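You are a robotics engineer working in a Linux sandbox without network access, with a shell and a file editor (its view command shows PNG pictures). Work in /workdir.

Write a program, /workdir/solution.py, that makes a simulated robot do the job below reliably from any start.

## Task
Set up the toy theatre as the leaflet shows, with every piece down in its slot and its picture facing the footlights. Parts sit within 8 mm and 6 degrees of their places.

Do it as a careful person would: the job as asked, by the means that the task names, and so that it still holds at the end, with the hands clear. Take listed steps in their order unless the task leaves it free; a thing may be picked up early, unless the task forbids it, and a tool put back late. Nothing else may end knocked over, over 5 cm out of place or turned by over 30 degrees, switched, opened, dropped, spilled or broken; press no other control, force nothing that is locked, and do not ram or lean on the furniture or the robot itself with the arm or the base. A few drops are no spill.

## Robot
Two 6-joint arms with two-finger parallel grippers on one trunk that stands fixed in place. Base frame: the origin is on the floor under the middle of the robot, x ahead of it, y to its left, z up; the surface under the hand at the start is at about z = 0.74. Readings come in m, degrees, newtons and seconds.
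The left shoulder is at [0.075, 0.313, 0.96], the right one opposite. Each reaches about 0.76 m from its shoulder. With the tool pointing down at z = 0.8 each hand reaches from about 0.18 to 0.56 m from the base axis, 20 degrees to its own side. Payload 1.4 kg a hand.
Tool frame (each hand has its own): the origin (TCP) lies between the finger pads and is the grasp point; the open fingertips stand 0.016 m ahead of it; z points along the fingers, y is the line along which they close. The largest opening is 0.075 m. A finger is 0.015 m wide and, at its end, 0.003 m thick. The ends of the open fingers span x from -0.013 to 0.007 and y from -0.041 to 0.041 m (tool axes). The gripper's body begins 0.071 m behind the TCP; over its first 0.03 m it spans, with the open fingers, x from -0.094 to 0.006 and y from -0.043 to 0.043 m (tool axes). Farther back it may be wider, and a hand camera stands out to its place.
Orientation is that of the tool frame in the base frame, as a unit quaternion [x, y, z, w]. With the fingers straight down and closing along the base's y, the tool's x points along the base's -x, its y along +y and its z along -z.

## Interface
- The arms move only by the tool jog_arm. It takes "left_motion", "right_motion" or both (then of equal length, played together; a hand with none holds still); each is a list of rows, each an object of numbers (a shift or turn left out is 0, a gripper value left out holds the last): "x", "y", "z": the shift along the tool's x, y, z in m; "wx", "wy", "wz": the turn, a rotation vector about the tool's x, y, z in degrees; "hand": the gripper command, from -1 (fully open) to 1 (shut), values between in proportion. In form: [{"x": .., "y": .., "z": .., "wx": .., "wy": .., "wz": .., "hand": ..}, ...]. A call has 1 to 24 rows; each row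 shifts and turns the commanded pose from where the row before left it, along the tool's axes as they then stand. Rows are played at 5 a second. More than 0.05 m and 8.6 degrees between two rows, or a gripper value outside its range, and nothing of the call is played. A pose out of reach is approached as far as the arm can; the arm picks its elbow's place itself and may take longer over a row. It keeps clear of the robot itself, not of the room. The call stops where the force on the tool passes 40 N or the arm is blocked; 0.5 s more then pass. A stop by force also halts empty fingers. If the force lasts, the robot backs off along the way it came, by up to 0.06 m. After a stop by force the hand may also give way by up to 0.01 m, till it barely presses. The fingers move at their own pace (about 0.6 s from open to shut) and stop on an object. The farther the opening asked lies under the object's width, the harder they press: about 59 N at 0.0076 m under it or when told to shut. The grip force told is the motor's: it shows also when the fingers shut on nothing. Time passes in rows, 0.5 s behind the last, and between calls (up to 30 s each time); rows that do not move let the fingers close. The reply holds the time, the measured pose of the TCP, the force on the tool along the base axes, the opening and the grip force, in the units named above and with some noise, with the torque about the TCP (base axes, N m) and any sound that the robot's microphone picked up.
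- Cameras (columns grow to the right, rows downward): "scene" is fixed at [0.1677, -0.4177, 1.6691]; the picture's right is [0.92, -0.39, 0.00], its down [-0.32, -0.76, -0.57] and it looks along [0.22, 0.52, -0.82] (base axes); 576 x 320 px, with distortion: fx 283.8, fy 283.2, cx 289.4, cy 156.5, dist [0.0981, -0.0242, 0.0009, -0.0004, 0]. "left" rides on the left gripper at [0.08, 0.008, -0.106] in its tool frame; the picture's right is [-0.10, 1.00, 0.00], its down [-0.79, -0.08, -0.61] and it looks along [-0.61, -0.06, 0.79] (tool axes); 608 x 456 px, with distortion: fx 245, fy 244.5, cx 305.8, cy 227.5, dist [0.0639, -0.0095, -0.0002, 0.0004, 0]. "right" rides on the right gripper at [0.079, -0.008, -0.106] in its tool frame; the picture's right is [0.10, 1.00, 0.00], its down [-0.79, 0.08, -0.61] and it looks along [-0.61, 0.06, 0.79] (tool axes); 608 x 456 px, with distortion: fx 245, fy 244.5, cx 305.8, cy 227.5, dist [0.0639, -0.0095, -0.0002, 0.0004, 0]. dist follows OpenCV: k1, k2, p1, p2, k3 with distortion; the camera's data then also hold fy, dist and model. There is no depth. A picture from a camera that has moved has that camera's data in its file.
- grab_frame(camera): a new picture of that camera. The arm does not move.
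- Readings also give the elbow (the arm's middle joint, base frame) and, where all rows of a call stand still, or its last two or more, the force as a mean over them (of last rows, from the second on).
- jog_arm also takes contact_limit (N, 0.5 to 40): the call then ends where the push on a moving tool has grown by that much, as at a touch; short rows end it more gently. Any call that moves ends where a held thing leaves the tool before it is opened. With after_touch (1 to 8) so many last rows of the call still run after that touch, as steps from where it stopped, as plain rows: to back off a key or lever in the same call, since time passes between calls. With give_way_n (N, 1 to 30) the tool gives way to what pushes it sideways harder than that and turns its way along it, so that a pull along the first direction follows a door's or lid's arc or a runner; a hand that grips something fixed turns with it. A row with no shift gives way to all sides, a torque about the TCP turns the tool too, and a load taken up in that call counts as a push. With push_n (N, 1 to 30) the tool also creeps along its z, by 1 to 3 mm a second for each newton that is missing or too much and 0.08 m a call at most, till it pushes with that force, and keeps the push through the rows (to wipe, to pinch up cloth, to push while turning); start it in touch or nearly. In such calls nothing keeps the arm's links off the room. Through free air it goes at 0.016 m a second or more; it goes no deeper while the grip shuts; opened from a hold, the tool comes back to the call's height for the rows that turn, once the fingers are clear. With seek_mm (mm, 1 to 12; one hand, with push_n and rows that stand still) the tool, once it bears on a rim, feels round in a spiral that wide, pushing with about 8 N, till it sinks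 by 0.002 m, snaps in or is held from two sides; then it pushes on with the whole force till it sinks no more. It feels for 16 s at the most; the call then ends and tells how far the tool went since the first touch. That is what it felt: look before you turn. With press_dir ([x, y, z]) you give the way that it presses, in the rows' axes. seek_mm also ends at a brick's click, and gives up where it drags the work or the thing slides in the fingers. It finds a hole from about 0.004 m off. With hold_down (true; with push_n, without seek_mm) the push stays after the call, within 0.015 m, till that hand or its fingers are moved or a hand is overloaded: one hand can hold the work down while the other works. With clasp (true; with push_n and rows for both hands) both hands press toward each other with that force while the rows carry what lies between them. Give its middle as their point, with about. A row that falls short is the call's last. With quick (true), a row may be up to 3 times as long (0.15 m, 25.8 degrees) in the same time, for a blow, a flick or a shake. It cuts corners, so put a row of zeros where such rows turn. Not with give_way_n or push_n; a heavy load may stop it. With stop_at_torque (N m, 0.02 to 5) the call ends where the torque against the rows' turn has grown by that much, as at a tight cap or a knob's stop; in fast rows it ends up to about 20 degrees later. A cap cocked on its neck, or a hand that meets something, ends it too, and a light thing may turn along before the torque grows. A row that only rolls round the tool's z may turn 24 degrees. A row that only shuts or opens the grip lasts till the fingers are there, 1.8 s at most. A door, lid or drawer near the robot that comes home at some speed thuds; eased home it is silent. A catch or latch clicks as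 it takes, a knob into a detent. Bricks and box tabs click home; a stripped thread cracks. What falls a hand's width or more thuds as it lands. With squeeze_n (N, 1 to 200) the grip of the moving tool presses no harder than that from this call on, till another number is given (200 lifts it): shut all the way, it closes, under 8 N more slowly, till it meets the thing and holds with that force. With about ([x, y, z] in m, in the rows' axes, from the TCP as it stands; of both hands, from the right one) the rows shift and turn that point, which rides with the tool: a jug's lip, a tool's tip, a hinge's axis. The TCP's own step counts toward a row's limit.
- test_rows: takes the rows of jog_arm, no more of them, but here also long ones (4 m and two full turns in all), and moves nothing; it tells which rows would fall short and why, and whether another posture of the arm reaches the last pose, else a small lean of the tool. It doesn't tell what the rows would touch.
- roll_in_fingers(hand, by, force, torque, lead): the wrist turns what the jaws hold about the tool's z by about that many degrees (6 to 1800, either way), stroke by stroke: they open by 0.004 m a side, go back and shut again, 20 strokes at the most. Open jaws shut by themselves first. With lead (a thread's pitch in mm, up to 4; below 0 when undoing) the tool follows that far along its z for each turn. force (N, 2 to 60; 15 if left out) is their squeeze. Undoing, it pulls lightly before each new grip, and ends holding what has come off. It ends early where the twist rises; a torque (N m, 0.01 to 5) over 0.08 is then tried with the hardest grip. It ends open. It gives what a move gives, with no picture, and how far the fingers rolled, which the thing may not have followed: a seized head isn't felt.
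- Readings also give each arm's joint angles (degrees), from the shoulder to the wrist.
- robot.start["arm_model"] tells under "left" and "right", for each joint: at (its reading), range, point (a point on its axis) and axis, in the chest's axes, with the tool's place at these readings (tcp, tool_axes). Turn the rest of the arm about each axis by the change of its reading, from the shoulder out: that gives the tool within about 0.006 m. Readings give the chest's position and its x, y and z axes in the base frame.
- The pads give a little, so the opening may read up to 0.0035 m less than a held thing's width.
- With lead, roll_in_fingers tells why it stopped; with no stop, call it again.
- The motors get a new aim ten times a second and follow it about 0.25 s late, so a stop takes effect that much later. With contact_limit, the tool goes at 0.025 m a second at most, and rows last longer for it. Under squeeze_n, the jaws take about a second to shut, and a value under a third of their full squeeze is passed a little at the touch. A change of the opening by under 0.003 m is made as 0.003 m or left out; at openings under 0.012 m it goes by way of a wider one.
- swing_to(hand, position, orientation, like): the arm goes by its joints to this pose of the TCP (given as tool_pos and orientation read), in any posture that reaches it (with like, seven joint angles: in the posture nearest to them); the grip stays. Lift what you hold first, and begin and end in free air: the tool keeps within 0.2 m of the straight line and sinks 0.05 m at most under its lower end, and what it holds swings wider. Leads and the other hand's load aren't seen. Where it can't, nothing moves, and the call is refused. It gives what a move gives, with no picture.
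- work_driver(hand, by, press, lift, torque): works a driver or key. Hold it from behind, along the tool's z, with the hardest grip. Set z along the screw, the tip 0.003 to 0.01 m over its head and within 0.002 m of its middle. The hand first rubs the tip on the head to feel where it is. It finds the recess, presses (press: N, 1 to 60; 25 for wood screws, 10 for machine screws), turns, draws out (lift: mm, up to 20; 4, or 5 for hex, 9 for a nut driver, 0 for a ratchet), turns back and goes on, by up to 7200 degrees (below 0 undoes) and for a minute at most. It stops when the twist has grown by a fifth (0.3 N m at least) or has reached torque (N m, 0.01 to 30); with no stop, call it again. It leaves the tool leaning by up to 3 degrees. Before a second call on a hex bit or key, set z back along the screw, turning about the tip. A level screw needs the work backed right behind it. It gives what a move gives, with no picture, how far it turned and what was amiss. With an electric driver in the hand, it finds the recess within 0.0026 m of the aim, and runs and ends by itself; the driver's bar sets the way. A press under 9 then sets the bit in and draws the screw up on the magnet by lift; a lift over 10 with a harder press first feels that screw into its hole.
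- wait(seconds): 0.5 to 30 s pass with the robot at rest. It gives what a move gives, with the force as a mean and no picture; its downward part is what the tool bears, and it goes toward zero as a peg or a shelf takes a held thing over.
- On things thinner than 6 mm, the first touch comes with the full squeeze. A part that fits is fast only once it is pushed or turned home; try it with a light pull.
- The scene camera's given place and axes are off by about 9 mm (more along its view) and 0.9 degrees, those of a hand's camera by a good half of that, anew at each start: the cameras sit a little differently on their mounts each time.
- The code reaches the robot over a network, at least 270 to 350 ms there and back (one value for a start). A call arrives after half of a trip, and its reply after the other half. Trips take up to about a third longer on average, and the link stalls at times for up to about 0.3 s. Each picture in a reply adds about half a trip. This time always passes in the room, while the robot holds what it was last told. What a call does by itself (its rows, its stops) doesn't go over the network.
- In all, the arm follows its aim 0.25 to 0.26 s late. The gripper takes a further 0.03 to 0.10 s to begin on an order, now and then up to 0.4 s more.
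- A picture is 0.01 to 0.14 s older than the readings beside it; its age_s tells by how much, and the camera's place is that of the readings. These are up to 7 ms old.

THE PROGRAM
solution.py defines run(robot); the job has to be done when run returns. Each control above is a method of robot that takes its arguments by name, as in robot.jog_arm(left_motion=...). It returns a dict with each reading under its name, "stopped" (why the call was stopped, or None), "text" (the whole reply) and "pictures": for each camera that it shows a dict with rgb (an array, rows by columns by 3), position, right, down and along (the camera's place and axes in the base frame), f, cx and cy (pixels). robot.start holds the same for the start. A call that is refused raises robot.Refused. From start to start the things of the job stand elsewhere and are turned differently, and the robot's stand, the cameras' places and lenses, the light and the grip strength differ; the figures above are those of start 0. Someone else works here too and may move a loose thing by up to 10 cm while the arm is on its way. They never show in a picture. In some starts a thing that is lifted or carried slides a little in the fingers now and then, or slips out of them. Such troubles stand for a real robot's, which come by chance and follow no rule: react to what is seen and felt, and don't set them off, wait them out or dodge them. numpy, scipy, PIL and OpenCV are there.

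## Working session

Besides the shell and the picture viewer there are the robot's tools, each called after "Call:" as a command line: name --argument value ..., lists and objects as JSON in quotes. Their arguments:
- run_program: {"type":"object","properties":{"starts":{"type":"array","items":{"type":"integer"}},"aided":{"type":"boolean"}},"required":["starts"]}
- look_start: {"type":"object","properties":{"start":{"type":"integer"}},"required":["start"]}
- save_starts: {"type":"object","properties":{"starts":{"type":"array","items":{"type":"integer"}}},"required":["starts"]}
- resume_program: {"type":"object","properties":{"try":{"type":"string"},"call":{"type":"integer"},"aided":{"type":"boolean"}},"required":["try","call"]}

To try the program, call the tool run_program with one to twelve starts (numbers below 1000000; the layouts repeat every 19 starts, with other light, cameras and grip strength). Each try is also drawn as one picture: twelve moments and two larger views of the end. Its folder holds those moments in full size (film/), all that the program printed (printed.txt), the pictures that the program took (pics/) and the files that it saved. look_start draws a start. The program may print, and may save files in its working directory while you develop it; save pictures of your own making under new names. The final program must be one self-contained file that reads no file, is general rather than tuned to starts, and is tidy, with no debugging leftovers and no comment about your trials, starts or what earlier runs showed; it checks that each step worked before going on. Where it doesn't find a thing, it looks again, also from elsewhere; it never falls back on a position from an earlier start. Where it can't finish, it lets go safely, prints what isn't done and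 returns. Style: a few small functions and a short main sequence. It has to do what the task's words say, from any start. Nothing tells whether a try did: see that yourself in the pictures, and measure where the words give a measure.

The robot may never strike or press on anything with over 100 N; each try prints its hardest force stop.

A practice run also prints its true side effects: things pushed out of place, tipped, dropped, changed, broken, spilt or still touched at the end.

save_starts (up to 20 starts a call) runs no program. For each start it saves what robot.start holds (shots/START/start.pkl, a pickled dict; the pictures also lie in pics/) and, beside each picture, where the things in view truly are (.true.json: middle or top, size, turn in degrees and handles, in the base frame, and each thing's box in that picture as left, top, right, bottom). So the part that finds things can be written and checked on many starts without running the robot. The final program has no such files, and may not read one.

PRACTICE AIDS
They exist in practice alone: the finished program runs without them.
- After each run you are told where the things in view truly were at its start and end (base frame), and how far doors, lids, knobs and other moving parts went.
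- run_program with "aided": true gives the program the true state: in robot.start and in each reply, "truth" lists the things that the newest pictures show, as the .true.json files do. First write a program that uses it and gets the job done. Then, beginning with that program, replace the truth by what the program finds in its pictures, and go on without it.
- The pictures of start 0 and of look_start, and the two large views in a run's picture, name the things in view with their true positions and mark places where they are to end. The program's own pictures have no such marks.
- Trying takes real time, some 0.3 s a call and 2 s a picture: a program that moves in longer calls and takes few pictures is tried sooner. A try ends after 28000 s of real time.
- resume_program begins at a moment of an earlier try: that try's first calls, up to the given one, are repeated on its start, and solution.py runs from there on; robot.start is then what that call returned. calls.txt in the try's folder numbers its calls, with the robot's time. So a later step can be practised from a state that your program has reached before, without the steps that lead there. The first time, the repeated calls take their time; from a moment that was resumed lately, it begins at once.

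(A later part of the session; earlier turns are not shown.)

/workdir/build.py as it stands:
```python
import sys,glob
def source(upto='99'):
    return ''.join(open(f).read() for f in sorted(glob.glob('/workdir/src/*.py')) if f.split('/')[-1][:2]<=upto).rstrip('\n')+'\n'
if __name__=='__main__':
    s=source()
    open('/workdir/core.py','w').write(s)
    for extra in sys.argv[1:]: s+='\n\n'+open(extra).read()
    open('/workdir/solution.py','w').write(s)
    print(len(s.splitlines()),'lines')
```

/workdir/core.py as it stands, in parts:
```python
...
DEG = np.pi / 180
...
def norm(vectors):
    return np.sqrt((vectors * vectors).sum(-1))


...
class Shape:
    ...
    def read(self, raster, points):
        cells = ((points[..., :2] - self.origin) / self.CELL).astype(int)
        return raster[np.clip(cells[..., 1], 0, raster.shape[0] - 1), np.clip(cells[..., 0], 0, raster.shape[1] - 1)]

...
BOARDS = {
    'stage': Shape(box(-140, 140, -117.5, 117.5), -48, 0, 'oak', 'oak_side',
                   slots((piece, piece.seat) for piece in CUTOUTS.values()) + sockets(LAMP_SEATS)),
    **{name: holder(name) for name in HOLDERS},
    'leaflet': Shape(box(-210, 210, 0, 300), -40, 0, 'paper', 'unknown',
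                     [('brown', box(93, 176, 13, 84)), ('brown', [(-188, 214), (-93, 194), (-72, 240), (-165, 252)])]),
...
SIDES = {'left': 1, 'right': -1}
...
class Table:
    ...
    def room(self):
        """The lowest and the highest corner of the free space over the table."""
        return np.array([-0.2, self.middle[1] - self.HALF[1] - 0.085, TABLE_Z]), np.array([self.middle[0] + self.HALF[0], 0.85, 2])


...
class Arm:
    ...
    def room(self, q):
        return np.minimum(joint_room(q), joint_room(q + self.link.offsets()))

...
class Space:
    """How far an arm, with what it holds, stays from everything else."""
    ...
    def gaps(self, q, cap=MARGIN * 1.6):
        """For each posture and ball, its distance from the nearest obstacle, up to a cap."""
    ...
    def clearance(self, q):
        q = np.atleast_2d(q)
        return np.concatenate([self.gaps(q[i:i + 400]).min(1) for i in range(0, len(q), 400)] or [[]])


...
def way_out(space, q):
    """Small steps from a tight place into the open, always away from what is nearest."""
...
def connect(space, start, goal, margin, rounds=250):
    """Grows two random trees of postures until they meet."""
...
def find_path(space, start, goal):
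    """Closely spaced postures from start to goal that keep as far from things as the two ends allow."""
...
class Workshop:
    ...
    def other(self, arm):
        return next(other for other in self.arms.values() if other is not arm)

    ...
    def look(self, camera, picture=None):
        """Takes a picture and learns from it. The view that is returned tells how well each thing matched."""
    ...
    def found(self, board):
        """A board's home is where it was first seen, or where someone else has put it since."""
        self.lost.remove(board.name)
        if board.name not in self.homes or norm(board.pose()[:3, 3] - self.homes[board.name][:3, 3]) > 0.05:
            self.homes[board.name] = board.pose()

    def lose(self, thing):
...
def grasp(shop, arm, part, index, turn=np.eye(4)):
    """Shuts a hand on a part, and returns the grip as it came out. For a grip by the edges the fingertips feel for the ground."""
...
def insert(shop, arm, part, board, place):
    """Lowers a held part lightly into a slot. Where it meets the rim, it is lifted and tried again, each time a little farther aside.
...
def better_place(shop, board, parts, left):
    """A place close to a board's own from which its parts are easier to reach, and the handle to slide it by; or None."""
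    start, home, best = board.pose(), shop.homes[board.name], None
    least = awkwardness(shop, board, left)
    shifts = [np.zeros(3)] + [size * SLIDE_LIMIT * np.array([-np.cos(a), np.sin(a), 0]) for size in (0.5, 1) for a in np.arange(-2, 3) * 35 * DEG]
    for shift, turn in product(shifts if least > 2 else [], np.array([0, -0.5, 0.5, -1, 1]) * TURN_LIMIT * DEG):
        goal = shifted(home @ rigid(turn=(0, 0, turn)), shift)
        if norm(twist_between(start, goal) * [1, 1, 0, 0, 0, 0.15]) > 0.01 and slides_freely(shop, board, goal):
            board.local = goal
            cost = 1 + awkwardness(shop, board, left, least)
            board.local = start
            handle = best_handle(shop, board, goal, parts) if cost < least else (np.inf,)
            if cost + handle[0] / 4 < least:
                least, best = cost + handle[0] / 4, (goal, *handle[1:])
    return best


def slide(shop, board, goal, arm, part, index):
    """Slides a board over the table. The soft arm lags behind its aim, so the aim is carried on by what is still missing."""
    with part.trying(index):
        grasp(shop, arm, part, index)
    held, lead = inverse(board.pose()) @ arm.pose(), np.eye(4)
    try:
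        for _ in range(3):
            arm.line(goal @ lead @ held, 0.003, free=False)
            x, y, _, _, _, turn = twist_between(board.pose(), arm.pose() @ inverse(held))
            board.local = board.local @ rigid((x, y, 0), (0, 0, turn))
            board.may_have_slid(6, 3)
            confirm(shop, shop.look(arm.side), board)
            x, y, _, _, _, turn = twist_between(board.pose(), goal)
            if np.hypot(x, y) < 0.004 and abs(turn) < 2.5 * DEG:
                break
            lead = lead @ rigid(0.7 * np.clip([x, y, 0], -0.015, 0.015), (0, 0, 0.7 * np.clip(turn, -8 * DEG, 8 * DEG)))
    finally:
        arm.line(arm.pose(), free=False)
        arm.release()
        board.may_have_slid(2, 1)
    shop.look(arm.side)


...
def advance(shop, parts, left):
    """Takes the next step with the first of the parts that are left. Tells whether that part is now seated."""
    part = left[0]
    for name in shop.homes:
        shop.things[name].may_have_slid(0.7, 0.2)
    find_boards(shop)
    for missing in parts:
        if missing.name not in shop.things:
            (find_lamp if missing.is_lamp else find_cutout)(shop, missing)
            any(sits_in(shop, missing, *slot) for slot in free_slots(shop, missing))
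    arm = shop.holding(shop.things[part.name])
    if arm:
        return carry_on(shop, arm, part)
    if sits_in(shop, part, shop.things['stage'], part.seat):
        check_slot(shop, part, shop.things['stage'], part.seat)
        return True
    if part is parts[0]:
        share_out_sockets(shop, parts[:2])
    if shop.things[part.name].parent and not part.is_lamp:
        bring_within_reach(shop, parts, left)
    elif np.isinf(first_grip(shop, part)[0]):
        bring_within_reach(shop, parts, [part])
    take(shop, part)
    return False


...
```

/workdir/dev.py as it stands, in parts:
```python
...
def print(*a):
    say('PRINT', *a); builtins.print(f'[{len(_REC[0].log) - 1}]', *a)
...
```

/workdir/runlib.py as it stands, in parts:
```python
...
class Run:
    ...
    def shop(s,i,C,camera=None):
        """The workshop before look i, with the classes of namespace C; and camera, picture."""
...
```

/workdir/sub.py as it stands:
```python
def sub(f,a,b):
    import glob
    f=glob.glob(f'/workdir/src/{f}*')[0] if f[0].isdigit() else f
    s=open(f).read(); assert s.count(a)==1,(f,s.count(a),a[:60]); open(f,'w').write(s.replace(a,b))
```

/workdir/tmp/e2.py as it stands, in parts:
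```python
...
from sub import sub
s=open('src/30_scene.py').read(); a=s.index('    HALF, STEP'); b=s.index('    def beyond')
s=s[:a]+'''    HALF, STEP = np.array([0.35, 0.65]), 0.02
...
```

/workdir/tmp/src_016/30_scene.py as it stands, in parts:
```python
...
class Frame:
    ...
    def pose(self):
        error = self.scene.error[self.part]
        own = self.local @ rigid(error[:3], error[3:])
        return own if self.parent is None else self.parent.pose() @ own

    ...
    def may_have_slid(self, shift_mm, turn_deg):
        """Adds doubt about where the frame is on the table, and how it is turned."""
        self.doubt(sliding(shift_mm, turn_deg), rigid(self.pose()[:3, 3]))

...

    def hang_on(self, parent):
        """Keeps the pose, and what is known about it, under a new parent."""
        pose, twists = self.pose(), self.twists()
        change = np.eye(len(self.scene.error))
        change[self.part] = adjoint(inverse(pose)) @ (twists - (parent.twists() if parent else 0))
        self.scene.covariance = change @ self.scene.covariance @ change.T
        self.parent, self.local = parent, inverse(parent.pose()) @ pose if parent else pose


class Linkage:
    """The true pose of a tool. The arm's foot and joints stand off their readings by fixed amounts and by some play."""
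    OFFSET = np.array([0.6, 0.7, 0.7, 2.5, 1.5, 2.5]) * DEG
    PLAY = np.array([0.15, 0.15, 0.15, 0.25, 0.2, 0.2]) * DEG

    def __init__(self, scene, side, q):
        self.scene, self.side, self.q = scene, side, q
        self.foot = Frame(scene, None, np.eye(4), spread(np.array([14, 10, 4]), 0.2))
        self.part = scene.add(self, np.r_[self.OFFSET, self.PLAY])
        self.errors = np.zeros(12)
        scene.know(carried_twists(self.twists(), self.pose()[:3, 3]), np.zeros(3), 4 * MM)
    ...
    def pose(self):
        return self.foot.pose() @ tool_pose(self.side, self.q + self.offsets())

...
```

```bash
cd /workdir && cat src/20_arm* src/50_motion* src/60_paths*
```

```text
# ---------------------------------------------------------------- the arms
# Joint angles are counted so that both arms are alike: swing, shoulder, elbow, pitch, yaw and roll.

SIDES = {'left': 1, 'right': -1}
UPPER_ARM, FOREARM, FOREARM_KINK, WRIST = 0.264, 0.2522, 13.76 * DEG, 0.074
WRIST_TO_TCP = np.array([0.0444, 0, 0.1662])
JOINT_LOW = np.array([-110, -60, 28, -88, -84, -118]) * DEG
JOINT_HIGH = np.array([110, 118, 165, 88, 84, 118]) * DEG
OPEN = 0.075
LINK_BALLS = 12


def camera_mount(side):
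    sign = SIDES[side]
    return rigid((0.0795, 0.0078 * sign, -0.1057), (0, 0, (90 + 5.59 * sign) * DEG)) @ rigid(turn=(-37.76 * DEG, 0, 0))


def finger_outlines(gap):
    """The two fingers as their own camera sees them, from the inner root round the tip to the outer root."""
    one = np.array([(-46, 2, -30.4), (-18.4, 0.4, 1.4), (-5.3, 0.3, 15.6), (4.5, 0.5, 16), (6.1, 2.7, 16.1), (5.9, 7.9, -11.5), (6.7, 23.1, -50.4)])
    one = one * MM + [0, gap / 2, 0]
    return one, (one * [1, -1, 1])[::-1]


def shoulder(side):
    return np.array([0.06, 0.3 * SIDES[side], 0.96])


def arm_geometry(side, q):
    """Tool pose, and a point on and the direction of each joint's axis. Takes many postures at once."""
    def leaning(angle):
        return ahead * np.sin(angle)[..., None] + UP * np.cos(angle)[..., None]

    swing, lift, bend, pitch, yaw, roll = np.moveaxis(q, -1, 0)
    ahead = np.stack([np.cos(swing), np.sin(swing), 0 * swing], -1)
    across = np.cross(UP, ahead)
    root = shoulder(side) + 0 * ahead
    top = root + 0.02 * ahead
    elbow = top + UPPER_ARM * leaning(lift)
    wrist = elbow + FOREARM * leaning(lift + bend - FOREARM_KINK)
    link = leaning(lift + bend + pitch)
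    centre = wrist + WRIST * link
    normal = np.cross(link, across)
    z = link * np.cos(yaw)[..., None] + across * np.sin(yaw)[..., None]
    x = -normal * np.cos(roll)[..., None] + np.cross(normal, z) * np.sin(roll)[..., None]
    pose = np.zeros(swing.shape + (4, 4))
    pose[..., :3, :] = np.stack([x, np.cross(z, x), z, centre + WRIST_TO_TCP[0] * x + WRIST_TO_TCP[2] * z], -1)
    pose[..., 3, 3] = 1
    return pose, np.stack([root, top, elbow, wrist, centre, centre], -2), np.stack([UP + 0 * x, across, across, across, normal, z], -2)


def tool_pose(side, q):
    return arm_geometry(side, q)[0]


def joint_angles(side, pose):
    """The posture that brings the tool to a pose. Takes many poses at once."""
    x, y, z, tcp = np.moveaxis(pose[..., :3, :], -1, 0)
    centre = tcp - WRIST_TO_TCP[0] * x - WRIST_TO_TCP[2] * z - shoulder(side)
    swing = np.arctan2(centre[..., 1], centre[..., 0])
    ahead = np.stack([np.cos(swing), np.sin(swing), 0 * swing], -1)
    across = np.cross(UP, ahead)
    slope = np.arctan2((z * ahead).sum(-1), z[..., 2]) % (2 * np.pi)
    normal = np.cross(ahead * np.sin(slope)[..., None] + UP * np.cos(slope)[..., None], across)
    out = norm(centre[..., :2]) - 0.02 - WRIST * np.sin(slope)
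    high = centre[..., 2] - WRIST * np.cos(slope)
    fold = np.arccos(np.clip((out ** 2 + high ** 2 - UPPER_ARM ** 2 - FOREARM ** 2) / (2 * UPPER_ARM * FOREARM), -1, 1))
    lift = np.arctan2(out, high) - np.arctan2(FOREARM * np.sin(fold), UPPER_ARM + FOREARM * np.cos(fold))
    bend = fold + FOREARM_KINK
    yaw = np.arcsin(np.clip((z * across).sum(-1), -1, 1))
    roll = np.arctan2((y * normal).sum(-1), -(x * normal).sum(-1))
    return np.stack([swing, lift, bend, slope - lift - bend, yaw, roll], -1)


def joint_room(q):
    """How far a posture is from the nearest joint limit, or from having the wrist over the shoulder."""
    lift, bend, pitch = q[..., 1], q[..., 2], q[..., 3]
    out = 0.02 + UPPER_ARM * np.sin(lift) + FOREARM * np.sin(lift + bend - FOREARM_KINK) + WRIST * np.sin(lift + bend + pitch)
    return np.minimum(np.minimum(q - JOINT_LOW, JOINT_HIGH - q).min(-1), (out - 0.07) / 0.3)


def hand_balls(gap):
    """Balls (x, y, z, radius in the tool's axes) that fill the fingers, the gripper and its camera."""
    finger = [(13, 1.5, 3, (3.5, -0.5, -4.5)), (5, 2, 4, (3, -4, -10.5)), (-6, 3, 5, (2, -8, -19)), (-18, 5, 7, (0, -14, -27)),
              (-33, 8, 9.5, (-2, -20, -38)), (-52, 12, 13, (-6, -26, -46, -66))]
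    balls = [(x, sign * (gap / 2 / MM + y), z, r) for z, y, r, xs in finger for x in xs for sign in (-1, 1)]
    balls += [(x, y, -82, 18) for x in (-9, -32, -56, -79) for y in (-34, 0, 34)]
    balls += [(-44, 0, z, 33) for z in (-110, -140, -170)]
    balls += [(x, 0, -122, 10) for x in (0, 20, 40, 60)] + [(92, 0, -120, 22)]
    return np.array(balls) * MM


def arm_balls(side, q, gap):
    """Centres (base axes) and radii of balls that fill the hand and the arm; the hand's come first."""
    pose, joints, axes = arm_geometry(side, q)
    hand = hand_balls(gap)
    top, elbow, wrist, centre = (joints[..., i, :] for i in (1, 2, 3, 4))
    links = [(centre + 0.055 * axes[..., 4, :], 0.035), (centre + 0.08 * axes[..., 4, :], 0.035), (wrist, 0.042), (elbow, 0.05)]
    links += [(wrist + (elbow - wrist) * t, 0.038) for t in (0.2, 0.4, 0.6, 0.8)]
    links += [(elbow + (top - elbow) * t, 0.045) for t in (0.25, 0.5, 0.75, 1)]
    in_hand = hand[:, :3] @ np.swapaxes(pose[..., :3, :3], -1, -2) + pose[..., None, :3, 3]
    return np.concatenate([in_hand, np.stack([p for p, _ in links], -2)], -2), np.r_[hand[:, 3], [r for _, r in links]]


def read_posture(side, reading):
    sign, angles = SIDES[side], np.array(reading[side + '_joint angles'])
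    pose = tool_pose(side, np.array([-sign * angles[0], angles[1], angles[3], angles[4], sign * (angles[5] - 90), -sign * angles[6]]) * DEG)
    pose[:3, 3] = reading[side + '_tool_pos']
    return joint_angles(side, pose)


def camera_pose(picture):
    return rigid(picture['position'], Rotation.from_matrix(np.c_[picture['right'], picture['down'], picture['along']]).as_rotvec())


# ---------------------------------------------------------------- moving an arm

AJAR = 0.017
BACK_OFF = rigid((0, 0, -0.035))


class Trouble(Exception):
    """A step didn't go as planned."""


class Servo:
    """Each joint rests short of its command by a bias and a friction band; both are learnt from move to move."""

    def __init__(self):
        self.values = np.c_[np.zeros(6), [0.3, 0.8, 0.4, 0.3, 0.4, 0.5]] * DEG
        self.covariance = np.tile(np.diag([0.4, 0.07]) ** 2, (6, 1, 1)) * DEG ** 2

    def lead(self, ways):
        return self.values[:, 0] + self.values[:, 1] * ways

    def doubt(self, deviation):
        self.covariance[:, 0, 0] += deviation ** 2

    def learn(self, ways, short, scatter):
        slopes = np.c_[np.ones(6), ways]
        gain = np.einsum('jab,jb->ja', self.covariance, slopes)
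        total = (gain * slopes).sum(1) + (scatter + 0.5 * (1 - np.abs(ways)) * self.values[:, 1]) ** 2
        self.values = self.values + gain * ((short - self.lead(ways)) / total)[:, None]
        self.covariance = self.covariance - gain[:, :, None] * gain[:, None] / total[:, None, None]


class Arm:
    def __init__(self, robot, scene, side):
        self.robot, self.scene, self.side = robot, scene, side
        self.link = Linkage(scene, side, read_posture(side, robot.start))
        self.camera = Frame(scene, self.link, camera_mount(side), spread(np.array([3, 3, 8]), 0.3))
        self.servo, self.aim = Servo(), self.link.q
        self.reading, self.load, self.setbacks, self.calibrated = robot.start, None, 0, False

    @property
    def q(self):
        return self.link.q

    @property
    def gap(self):
        return self.reading[self.side + '_finger_gap']

    def grip(self):
        """The tool's pose in the axes of its load, and the load's width."""
        return inverse(self.load.local), self.gap + MM

    def pose(self, q=None):
        """True tool poses at read postures."""
        return self.link.foot.pose() @ tool_pose(self.side, (self.q if q is None else q) + self.link.offsets())

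    def reach(self, poses):
        """Read postures for true tool poses."""
        return joint_angles(self.side, inverse(self.link.foot.pose()) @ poses) - self.link.offsets()

    def room(self, q):
        return np.minimum(joint_room(q), joint_room(q + self.link.offsets()))

    def balls(self, q=None, gap=None):
        centres, radii = arm_balls(self.side, (self.q if q is None else q) + self.link.offsets(), self.gap if gap is None else gap)
        return carried(self.link.foot.pose(), centres), radii

    def jog(self, rows, may_stop=False, **options):
        try:
            self.reading = self.robot.jog_arm(**{self.side + '_motion': rows}, **options)
        except self.robot.Refused as refusal:
            raise Trouble(f'a move was refused: {refusal}')
        self.link.went_to(read_posture(self.side, self.reading))
        if self.reading['stopped'] or 'out of reach' in self.reading['text']:
            self.lose_aim()
            if not may_stop:
                raise Trouble(f'the {self.side} arm was stopped: {self.reading["stopped"] or "out of reach"}')

    def lose_aim(self):
        self.aim = self.q
        self.servo.doubt(0.5 * DEG)

    def follow(self, postures, free=True, **options):
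        """Goes through the postures, one a row. Joints are led by what their friction holds back."""
        postures = np.vstack([self.q, postures])
        ways, aims = np.zeros(6), [self.aim]
        for before, after in zip(postures, postures[1:]):
            ways = np.clip(ways + (after - before) / (0.1 * DEG), -1, 1)
            aims.append(np.clip(after + self.servo.lead(ways), JOINT_LOW + 0.3 * DEG, JOINT_HIGH - 0.3 * DEG))
        rows = [row for a, b in zip(aims, aims[1:]) for row in self.rows(a, b)]
        for first in range(0, len(rows), 24):
            self.jog(rows[first:first + 24], **options)
        self.aim = aims[-1]
        self.servo.doubt(0.05 * DEG)
        if free:
            self.servo.learn(ways, self.aim - self.q, 0.25 * DEG + 0.25 * min(norm(postures[-1] - postures[-2]), DEG))

    def rows(self, a, b):
        step = twist_between(tool_pose(self.side, a), tool_pose(self.side, b))
        if norm(step[:3]) > 0.049 or norm(step[3:]) > 8.4 * DEG:
            return self.rows(a, (a + b) / 2) + self.rows((a + b) / 2, b)
        return [dict(zip(('x', 'y', 'z', 'wx', 'wy', 'wz'), map(float, [*step[:3], *step[3:] / DEG])))]

    def line(self, goals, step=0.008, **options):
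        """Takes the tool in straight lines through true poses."""
        poses = [self.pose()]
        for goal in np.reshape(goals, (-1, 4, 4)):
            start, way = poses[-1], twist_between(poses[-1], goal)
            count = int(max(norm(way[:3]), 0.15 * norm(way[3:])) / step) + 1
            poses += [start @ rigid(way[:3] * t, way[3:] * t) for t in np.arange(1, count + 1) / count]
        postures = self.reach(np.array(poses[1:]))
        if joint_room(postures).min() < min(-1 * DEG, joint_room(self.q)):
            raise Trouble(f'a short move is beyond the {self.side} arm')
        self.follow(postures, **options)

    def set_gap(self, gap):
        self.jog([{'hand': float(1 - 2 * min(gap / OPEN, 1))}])

    def release(self):
        """Opens the fingers, and draws them back if the arm has room for that."""
        self.load = None
        self.set_gap(self.gap + MM + AJAR)
        self.servo.doubt(0.15 * DEG)
        if self.room(self.reach(self.pose() @ BACK_OFF)) > 0:
            self.line(self.pose() @ BACK_OFF, 0.006)


# ---------------------------------------------------------------- free ways

MARGIN = 0.025


def shifted(poses, shift):
    out = np.array(poses)
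    out[..., :3, 3] += shift
    return out


class NoWay(Trouble):
    """No free way was found."""


def gap_between(balls, other_balls):
    return (cdist(balls[0].reshape(-1, 3), other_balls[0]) - balls[1][:, None] - other_balls[1]).min()


class Space:
    """How far an arm, with what it holds, stays from everything else."""

    def __init__(self, arm, other=None, gap=None, without=None, also=None):
        """`also` is a second posture of the other arm to keep clear of. A thing that is left out isn't carried either."""
        self.arm, self.gap, self.extra, self.others = arm, arm.gap if gap is None else gap, None, None
        if arm.load and arm.load is not without:
            points, radii = arm.load.shape.balls()
            self.extra = carried(arm.load.local, points), radii
        self.solids = [(thing.shape, thing.pose()) for thing in arm.scene.things.values() if thing not in (without, arm.load)] + [STAND, POLE]
        if other:
            centres, radii = Space(other).balls(np.array([other.q] if also is None else [other.q, also]))
            self.others = centres.reshape(-1, 3), np.tile(radii, len(centres))
            self.screen = other.balls(other.q if also is None else also)

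    def balls(self, q):
        centres, radii = self.arm.balls(q, self.gap)
        if self.extra is None:
            return centres, radii
        poses = self.arm.pose(q)
        held = self.extra[0] @ np.swapaxes(poses[:, :3, :3], 1, 2) + poses[:, None, :3, 3]
        return np.concatenate([centres, held], 1), np.r_[radii, self.extra[1]]

    def gaps(self, q, cap=MARGIN * 1.6):
        """For each posture and ball, its distance from the nearest obstacle, up to a cap."""
        centres, radii = self.balls(np.atleast_2d(q))
        points, sizes = centres.reshape(-1, 3), np.tile(radii, len(centres))
        low, high = self.arm.scene.table.room()
        gaps = np.minimum(np.minimum(points - low, high - points).min(1) - sizes, cap)
        for shape, pose in self.solids:
            local = (points - pose[:3, 3]) @ pose[:3, :3]
            near = np.flatnonzero(np.maximum(shape.low - local, local - shape.high).max(1) < sizes + cap)
            gaps[near] = np.minimum(gaps[near], shape.distance(local[near]) - sizes[near])
        if self.others is not None:
            near = np.flatnonzero(np.maximum(self.others[0].min(0) - points, points - self.others[0].max(0)).max(1) < sizes + cap + 0.05)
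            gaps[near] = np.minimum(gaps[near], (cdist(points[near], self.others[0]) - self.others[1]).min(1) - sizes[near])
        gaps = gaps.reshape(len(centres), -1)
        hand = len(hand_balls(0))
        tips = np.r_[np.arange(0, hand, 5), hand - 1, np.arange(hand + LINK_BALLS, len(radii), 2)]
        links = hand + np.arange(3, LINK_BALLS)
        own = norm(centres[:, tips, None] - centres[:, None, links]) - radii[links] - radii[tips, None]
        gaps[:, tips] = np.minimum(gaps[:, tips], own.min(2) + 0.01)
        return gaps

    def clearance(self, q):
        q = np.atleast_2d(q)
        return np.concatenate([self.gaps(q[i:i + 400]).min(1) for i in range(0, len(q), 400)] or [[]])


LEVERS = np.array([0.5, 0.5, 0.45, 0.35, 0.25, 0.2])


def between(a, b, step=0.012):
    count = int(norm((b - a) * LEVERS) / step) + 1
    return a + (b - a) * (np.arange(1, count + 1) / count)[:, None]


def way_out(space, q):
    """Small steps from a tight place into the open, always away from what is nearest."""
    arm, path = space.arm, [q]
    gaps = space.gaps(q)[0]
    for _ in range(45):
        if gaps.min() >= MARGIN:
            break
        shifts = 0.008 * unit(np.vstack([UP, -arm.pose(path[-1])[:3, 2], RNG.standard_normal((50, 3)) + 0.5 * UP]))
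        tries = np.vstack([arm.reach(shifted(np.tile(arm.pose(path[-1]), (len(shifts), 1, 1)), shifts)),
                           path[-1] + 0.01 * unit(RNG.standard_normal((30, 6))) / LEVERS])
        tries = tries[(arm.room(tries) > min(2 * DEG, arm.room(path[-1]))) & (norm((tries - path[-1]) * LEVERS) < 0.05)]
        if not len(tries):
            break
        options = space.gaps(tries)
        crowding = (np.maximum(1.4 * MARGIN - np.vstack([options, gaps]), 0) ** 3).sum(1)
        crowding[:-1][options.min(1) < gaps.min() - 0.5 * MM] = np.inf
        best = np.argmin(crowding)
        if best == len(tries):
            break
        path.append(tries[best])
        gaps = options[best]
    return path, gaps.min()


def connect(space, start, goal, margin, rounds=250):
    """Grows two random trees of postures until they meet."""
    def grow(tree, target):
        nearest = int(np.argmin(norm((np.array([q for q, _ in tree]) - target) * LEVERS)))
        steps = between(tree[nearest][0], target, 0.02)
        count = int(np.argmin(np.r_[(space.clearance(steps) >= margin) & (joint_room(steps) >= room), False]))
        for q in steps[:count][::-5][::-1]:
            tree.append((q, nearest))
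            nearest = len(tree) - 1
        return count == len(steps), nearest

    def trace(tree, index):
        return [] if index is None else trace(tree, tree[index][1]) + [tree[index][0]]

    trees, target = ([(start, None)], [(goal, None)]), start
    room = min(0, joint_room(start), joint_room(goal))
    for turn in range(rounds):
        one, other = trees[turn % 2], trees[1 - turn % 2]
        mine = grow(one, target)[1]
        met, theirs = grow(other, one[mine][0])
        if met:
            path = trace(one, mine) + trace(other, theirs)[::-1]
            return path[::-1] if turn % 2 else path
        middle = start + (goal - start) * RNG.uniform() + np.array([0, -15, -10, 0, 0, 0]) * DEG
        target = np.clip(middle + RNG.standard_normal(6) * RNG.uniform(8, 45) * DEG, JOINT_LOW + 5 * DEG, JOINT_HIGH - 5 * DEG)
    return None


def find_path(space, start, goal):
    """Closely spaced postures from start to goal that keep as far from things as the two ends allow."""
    (leave, left), (arrive, arrived) = way_out(space, start), way_out(space, goal)
    for margin in (min(0.9 * MARGIN, left, arrived) - MM, min(0.5 * MARGIN, left, arrived) - 2 * MM):
        middle = connect(space, leave[-1], arrive[-1], max(margin, 3 * MM))
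        if middle:
            break
    else:
        raise NoWay(f'no free way for the {space.arm.side} arm')
    ends = [(q, clear - MM) for q, clear in zip((start, goal), space.clearance([start, goal]))]
    corners = leave + middle + arrive[::-1]
    path, at = [], 0
    while at < len(corners) - 1:
        for ahead in np.unique(np.geomspace(1, len(corners) - 1 - at, 12).round().astype(int))[::-1] + at:
            steps = between(corners[at], corners[ahead], 0.008)
            need = np.min([clear + 0.15 * norm((steps - q) * LEVERS) for q, clear in ends] + [np.full(len(steps), margin)], 0)
            if ahead == at + 1 or ((space.clearance(steps) >= need) & (joint_room(steps) >= min(0, joint_room(start)))).all():
                break
        path, at = path + list(steps), ahead


def kept_low(space, path):
    """Straightens stretches of a path at random, so that the load goes no higher than it has to."""
    def heights(q):
        return (arm.pose(q) @ arm.load.local)[:, 2] @ np.r_[arm.load.shape.middle, 1] - TABLE_Z

    def steps(q):
        return norm(np.diff(q, axis=0) * LEVERS)

    def bulge(values):
        return RNG.choice([0.2, 0.5, 1]) * (values - np.linspace(values[0], values[-1], len(values)))

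    arm, path, clear = space.arm, path.copy(), space.clearance(path)
    for turn in range(3 * len(path) * (len(path) > 4)):
        stretch = slice(*np.sort(RNG.choice(len(path), 2, replace=False)) + [0, 1])
        old = path[stretch]
        new = old - bulge(old) if turn % 2 else arm.reach(shifted(arm.pose(old), -bulge(heights(old))[:, None] * UP))
        gain = steps(old) @ heights(old)[1:] - steps(new) @ heights(new)[1:]
        if gain > 1e-4 and steps(new).max() < 0.015 and (arm.room(new) >= np.minimum(arm.room(old), 4 * DEG) - 1e-6).all():
            gaps = space.clearance(new)
            if (gaps >= np.minimum(clear[stretch], 1.3 * MARGIN) - 1e-6).all():
                path[stretch], clear[stretch] = new, gaps
    return path


def travel(arm, other, goal):
    """Takes an arm to a posture by a free way; the more slowly the nearer it passes things, and gently with a load."""
    space = Space(arm, other)
    path = find_path(space, arm.q, goal)
    if arm.load:
        path = kept_low(space, path)
    pace = np.clip(1.2 * space.clearance(path), 0.012, 0.03 if arm.load else 0.045)
    pace = np.min([np.roll(pace, k) for k in range(-3, 4)], 0)
    pace[-3:] = np.minimum(pace[-3:], 0.02)
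    time = np.r_[0, np.cumsum(norm(np.diff(np.vstack([arm.q, path]), axis=0) * LEVERS) / pace)]
    rows = np.linspace(0, time[-1], int(time[-1]) + 2)[1:]
    arm.follow(np.array([np.interp(rows, time, np.r_[arm.q[j], path[:, j]]) for j in range(6)]).T)
```

```bash
cd /workdir && cat > tmp/e1.py <<'E'
import sys; sys.path.insert(0,'.')
from sub import sub
s=open('src/30_scene.py').read()
a=s.index("\n    def hang_on"); b=s.index("\n\nclass Linkage")
open('src/30_scene.py','w').write(s[:a]+s[b:])
sub('70', '''        """A board's home is where it was first seen, or where someone else has put it since."""
        self.lost.remove(board.name)
        if board.name not in self.homes or norm(board.pose()[:3, 3] - self.homes[board.name][:3, 3]) > 0.05:
            self.homes[board.name] = board.pose()
''', '''        """A board's home is where it stood before the robot slid it, unless someone else has put it elsewhere since."""
        self.lost.remove(board.name)
        if board.name in self.homes and norm(board.pose()[:3, 3] - self.homes[board.name][:3, 3]) > 0.06:
            del self.homes[board.name]
''')
sub('90', "start, home, best = board.pose(), shop.homes[board.name], None", "start, home, best = board.pose(), shop.homes.get(board.name, board.pose()), None")
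sub('90', '''        grasp(shop, arm, part, index)
    held, lead''', '''        grasp(shop, arm, part, index)
    shop.homes.setdefault(board.name, board.pose())
    held, lead''')
sub('99', '''    for name in shop.homes:
        shop.things[name].may_have_slid(0.7, 0.2)
''', '''    for name in BOARDS.keys() & shop.things.keys():
        shop.things[name].may_have_slid(0.7, 0.2)
''')
E
python3 tmp/e1.py; grep -n "^BOARDS\|^HOLDERS\|^LAMPS" src/*; sed -n 28,45p src/30_scene.py; awk -F'[][ ]' '$2>=392 && $2<=420' runs/019_start3/dev.txt | grep -v "off_pl" | cut -c1-170;  awk -F'[][ ]' '$2>=238 && $2<=260' runs/019_start18/dev.txt | grep -v "off_pl" | cut -c1-170
```

```text
src/10_things.py:219:HOLDERS = ('left holder', 'right holder')
src/10_things.py:236:BOARDS = {
        root = (np.eye(6) if axes is None else adjoint(inverse(self.pose()) @ axes)) * deviation
        self.scene.covariance[self.part, self.part] += root @ root.T

    def may_have_slid(self, shift_mm, turn_deg):
        """Adds doubt about where the frame is on the table, and how it is turned."""
        self.doubt(sliding(shift_mm, turn_deg), rigid(self.pose()[:3, 3]))

    def put(self, parent, local, deviation):
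        """Forgets the old pose and takes a new one."""
        self.parent, self.local = parent, local
        self.scene.covariance[self.part] = self.scene.covariance[:, self.part] = 0
        self.doubt(deviation)


class Linkage:
    """The true pose of a tool. The arm's foot and joints stand off their readings by fixed amounts and by some play."""
    OFFSET = np.array([0.6, 0.7, 0.7, 2.5, 1.5, 2.5]) * DEG
    PLAY = np.array([0.15, 0.15, 0.15, 0.25, 0.2, 0.2]) * DEG
[392 1024s]   line left miss [1.  1.  7.4] [-0.6 -0.5  1.4] F [2.9, -2.4, 1.4]
[392 1024s] INSERT  right sky stage [ 0. 96.  0.]
[396 1042s] look right stage:0.83 leaflet:0.76  grip[0. 0. 0. 0. 0. 0.] seat[ -7.2  44.8 -12.    1.6   1.2   0.5]
[398 1048s] look left stage:0.91 leaflet:0.55 sky:0.72  grip[-1.4  0.  -1.  -0.2  0.5  0.1] seat[ -4.8  43.7 -11.3   1.5   1.    0.9]
[400 1052s] look right stage:0.86 leaflet:0.73  grip[-1.3  0.  -1.  -0.2  0.5  0. ] seat[-4.7 27.4  0.  -0.4  0.5 -0.4]
[401 1054s]   line right miss [-1.   0.6 -0.6] [-0.3  0.2 -0.2] F [-0.8, 0.4, 1.1]
[402 1054s] look left stage:0.90 leaflet:0.53 sky:0.70  grip[-1.7  0.  -0.3 -0.2  0.5  0. ] seat[-2.8 26.  -1.7 -0.   0.4 -0.1]
[403 1057s]   line right miss [-1.1 -0.5 -2.5] [-0.2 -0.3  0.5] F [-2.9, -5.8, 0.4]
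[404 1057s] look left stage:0.82 tree:0.22 left ho:1.00 leaflet:0.55 sky:0.79  grip[-1.7  0.1  0.  -0.2  0.4  0. ] seat[-0.4  9.8 -0.   0.5 -0.   0.2]
[405 1062s]   line right miss [-1.7  0.6  1.2] [-0.2 -0.1  0.3] F [-0.2, 0.2, 2.1]
[407 1065s]   line right miss [-0.6  2.6 -0.5] [-0.1 -0.5  0.6] F [2.2, 5.8, -1.5]
[407 1065s] CHECK_SLOT  sky stage [ 0. 96.  0.]
[408 1065s] look left stage:0.80 tree:0.12 left ho:0.99 leaflet:0.56 
[408 1065s] TAKE  arch
[408 1065s]   first_grip  arch -> (2.06 left 539) cpu 0.1
[408 1065s]   grip [-24. 176.   0.] z [ 0.94 -0.34  0.  ] y [-0. -0. -1.]
[408 1065s] GRASP  left arch 539 [0. 0. 0.]
[409 1068s] PRINT arch: no free way for the right arm
[409 1068s] TAKE  arch
[409 1068s]   first_grip  arch -> (2.2 left 538) cpu 0.1
[409 1068s]   grip [-52. 172.   0.] z [ 0.94 -0.34  0.  ] y [-0. -0. -1.]
[409 1068s] GRASP  left arch 538 [0. 0. 0.]
[416 1095s] look left right h:0.93 
[418 1098s] look left right h:0.83 
[419 1101s]   line left miss [ 0.2 -0.5  2.7] [-0.4 -0.2  0.2] F [-4.5, 5.1, 0.3]
[420 1102s]   got [-3.6  0.   0.4  0.  -0.3  0. ] gap 0.0043
[420 1102s] HOLD left arch [-50. 175.   0.]
[239 646s]   line right miss [ 0.9 -1.1 -0.3] [0.1 0.1 0.1] F [0.2, -0.2, -2.3]
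[239 646s] CHECK_SLOT  lighthouse stage [100. -36.   0.]
[240 646s] look right stage:0.92 right h:0.77 left ho:1.00 leaflet:0.95 
[240 646s] TAKE  lighthouse
[240 646s]   first_grip  lighthouse -> (1.68 left 212) cpu 0.1
[240 646s]   grip [  0. 104.   0.] z [ 0.17 -0.98  0.  ] y [-0. -0. -1.]
[240 646s] GRASP  left lighthouse 212 [0. 0. 0.]
[244 660s] look left stage:0.96 right h:0.88 leaflet:0.84 
[246 663s] look left stage:0.95 right h:0.80 leaflet:0.96 
[247 667s]   line left miss [-0.9 -0.1  0.1] [ 0.  -0.1  0.1] F [1.2, 0.6, 1.1]
[248 668s]   got [ 0.1  0.   1.3  0.  -0.2  0. ] gap 0.0044
[248 668s] HOLD left lighthouse [  0. 103.   0.]
[249 671s]   line left miss [ 0.5  1.8 -1.4] [-0.1 -0.1 -0.2] F [-1.0, -0.9, -1.9]
[249 671s] INSERT  left lighthouse stage [-88.  60.   0.]
[251 677s] look left stage:0.97 left ho:1.00 leaflet:0.99  grip[ 0.  0. -0.  0.  0.  0.] seat[-26.2  54.2 -12.6   3.7  -1.   -4.1]
[251 677s] PRINT lighthouse: no free way for the right arm
[252 682s] INSERT  left lighthouse stage [-88.  60.   0.]
[254 683s] look left stage:0.97 leaflet:1.00  grip[ 0.  0. -0.  0.  0.  0.] seat[-15.7  52.2 -22.1   4.    1.1  -1.3]
[257 693s] look right stage:0.96 left ho:0.93 lightho:0.80  grip[-1.1 -0.1  0.4  0.3  0.4 -0.1] seat[-16.2  52.4 -22.8   4.3   1.   -0.9]
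[259 696s] look left stage:0.88 leaflet:1.00  grip[-1.  -0.1  0.4  0.3  0.4 -0.1] seat[-1.2 34.4  0.  -0.1  0.2 -0.2]
[260 698s]   line left miss [ 0.5  0.3 -1. ] [-0.2  0.1  0.1] F [0.4, 0.1, 1.7]
```

```bash
cd /workdir && python3 build.py >/dev/null && cat > tmp/w1.py <<'E'
import sys; sys.path.insert(0,'.')
import numpy as np, core, time
from core import *
from runlib import Run
np.set_printoptions(precision=1, suppress=True, linewidth=200)
for run, call, side in (('runs/019_start3', 408, 'right'), ('runs/019_start18', 251, 'right')):
    r = Run(run); shop, cam, pic = r.shop(call, vars(core)); shop.look(cam, pic)
    arm = shop.arms[side]; sp = Space(arm, shop.other(arm))
    print(run, 'q', arm.q/DEG, 'clear', sp.clearance(arm.q)*1000, 'room', arm.room(arm.q)/DEG, 'ball', sp.gaps(arm.q).argmin())
    print([ (len(p), round(c*1000,1)) for p,c in (way_out(sp, arm.q) for _ in range(12))])
    goal = np.array([SIDES[side]*25,-12,100,70,0,0])*DEG
    out=[]
    for _ in range(8):
        try: out.append(len(find_path(sp, arm.q, goal)))
        except NoWay: out.append('X')
    print(out)
E
python3 tmp/w1.py
```

```text
runs/019_start3 q [ 72.1  53.3  62.5   7.6 -73.   33.8] clear [2.2] room 11.021803305467373 ball 6
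[(7, np.float64(27.8)), (7, np.float64(26.3)), (7, np.float64(25.8)), (5, np.float64(28.2)), (6, np.float64(25.2)), (7, np.float64(29.2)), (6, np.float64(28.0)), (7, np.float64(27.6)), (6, np.float64(27.2)), (6, np.float64(26.0)), (7, np.float64(26.4)), (5, np.float64(26.8))]
['X', 'X', 'X', 'X', 'X', 199, 'X', 239]
runs/019_start18 q [-25.1 -12.4 100.   70.4  -0.1  -0.2] clear [40.] room 17.00610490323776 ball 0
[(1, np.float64(40.0)), (1, np.float64(40.0)), (1, np.float64(40.0)), (1, np.float64(40.0)), (1, np.float64(40.0)), (1, np.float64(40.0)), (1, np.float64(40.0)), (1, np.float64(40.0)), (1, np.float64(40.0)), (1, np.float64(40.0)), (1, np.float64(40.0)), (1, np.float64(40.0))]
[1, 1, 1, 1, 1, 1, 1, 1]
```

```bash
cd /workdir && cat > tmp/w2.py <<'E'
import sys; sys.path.insert(0,'.')
import numpy as np, core, time
from core import *
from runlib import Run
np.set_printoptions(precision=1, suppress=True, linewidth=200)
r = Run('runs/019_start3'); shop, cam, pic = r.shop(408, vars(core)); shop.look(cam, pic)
arm = shop.arms['right']; sp = Space(arm, shop.other(arm))
goal = np.array([-25,-12,100,70,0,0])*DEG
print('left q', shop.arms['left'].q/DEG)
for rounds in (250, 1000):
    out=[]
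    for _ in range(6):
        t=time.time(); a=way_out(sp, arm.q)[0][-1]
        out.append((connect(sp, a, goal, 0.0105, rounds) is not None, round(time.time()-t,1)))
    print(rounds, out)
left=shop.arms['left']; spl=Space(left, arm)
out=[]
for _ in range(6):
    try: out.append(len(find_path(spl, left.q, goal*[-1,1,1,1,1,1])))
    except NoWay: out.append('X')
print('left rest', out)
E
python3 tmp/w2.py
```

```text
left q [-31.6  25.3  69.5  62.7  48.9 -67.1]
250 [(False, 1.5), (True, 0.6), (True, 0.8), (False, 1.6), (False, 1.6), (False, 1.5)]
1000 [(True, 5.5), (True, 2.6), (True, 4.4), (True, 2.5), (True, 3.3), (True, 2.2)]
left rest [128, 113, 112, 114, 100, 118]
```

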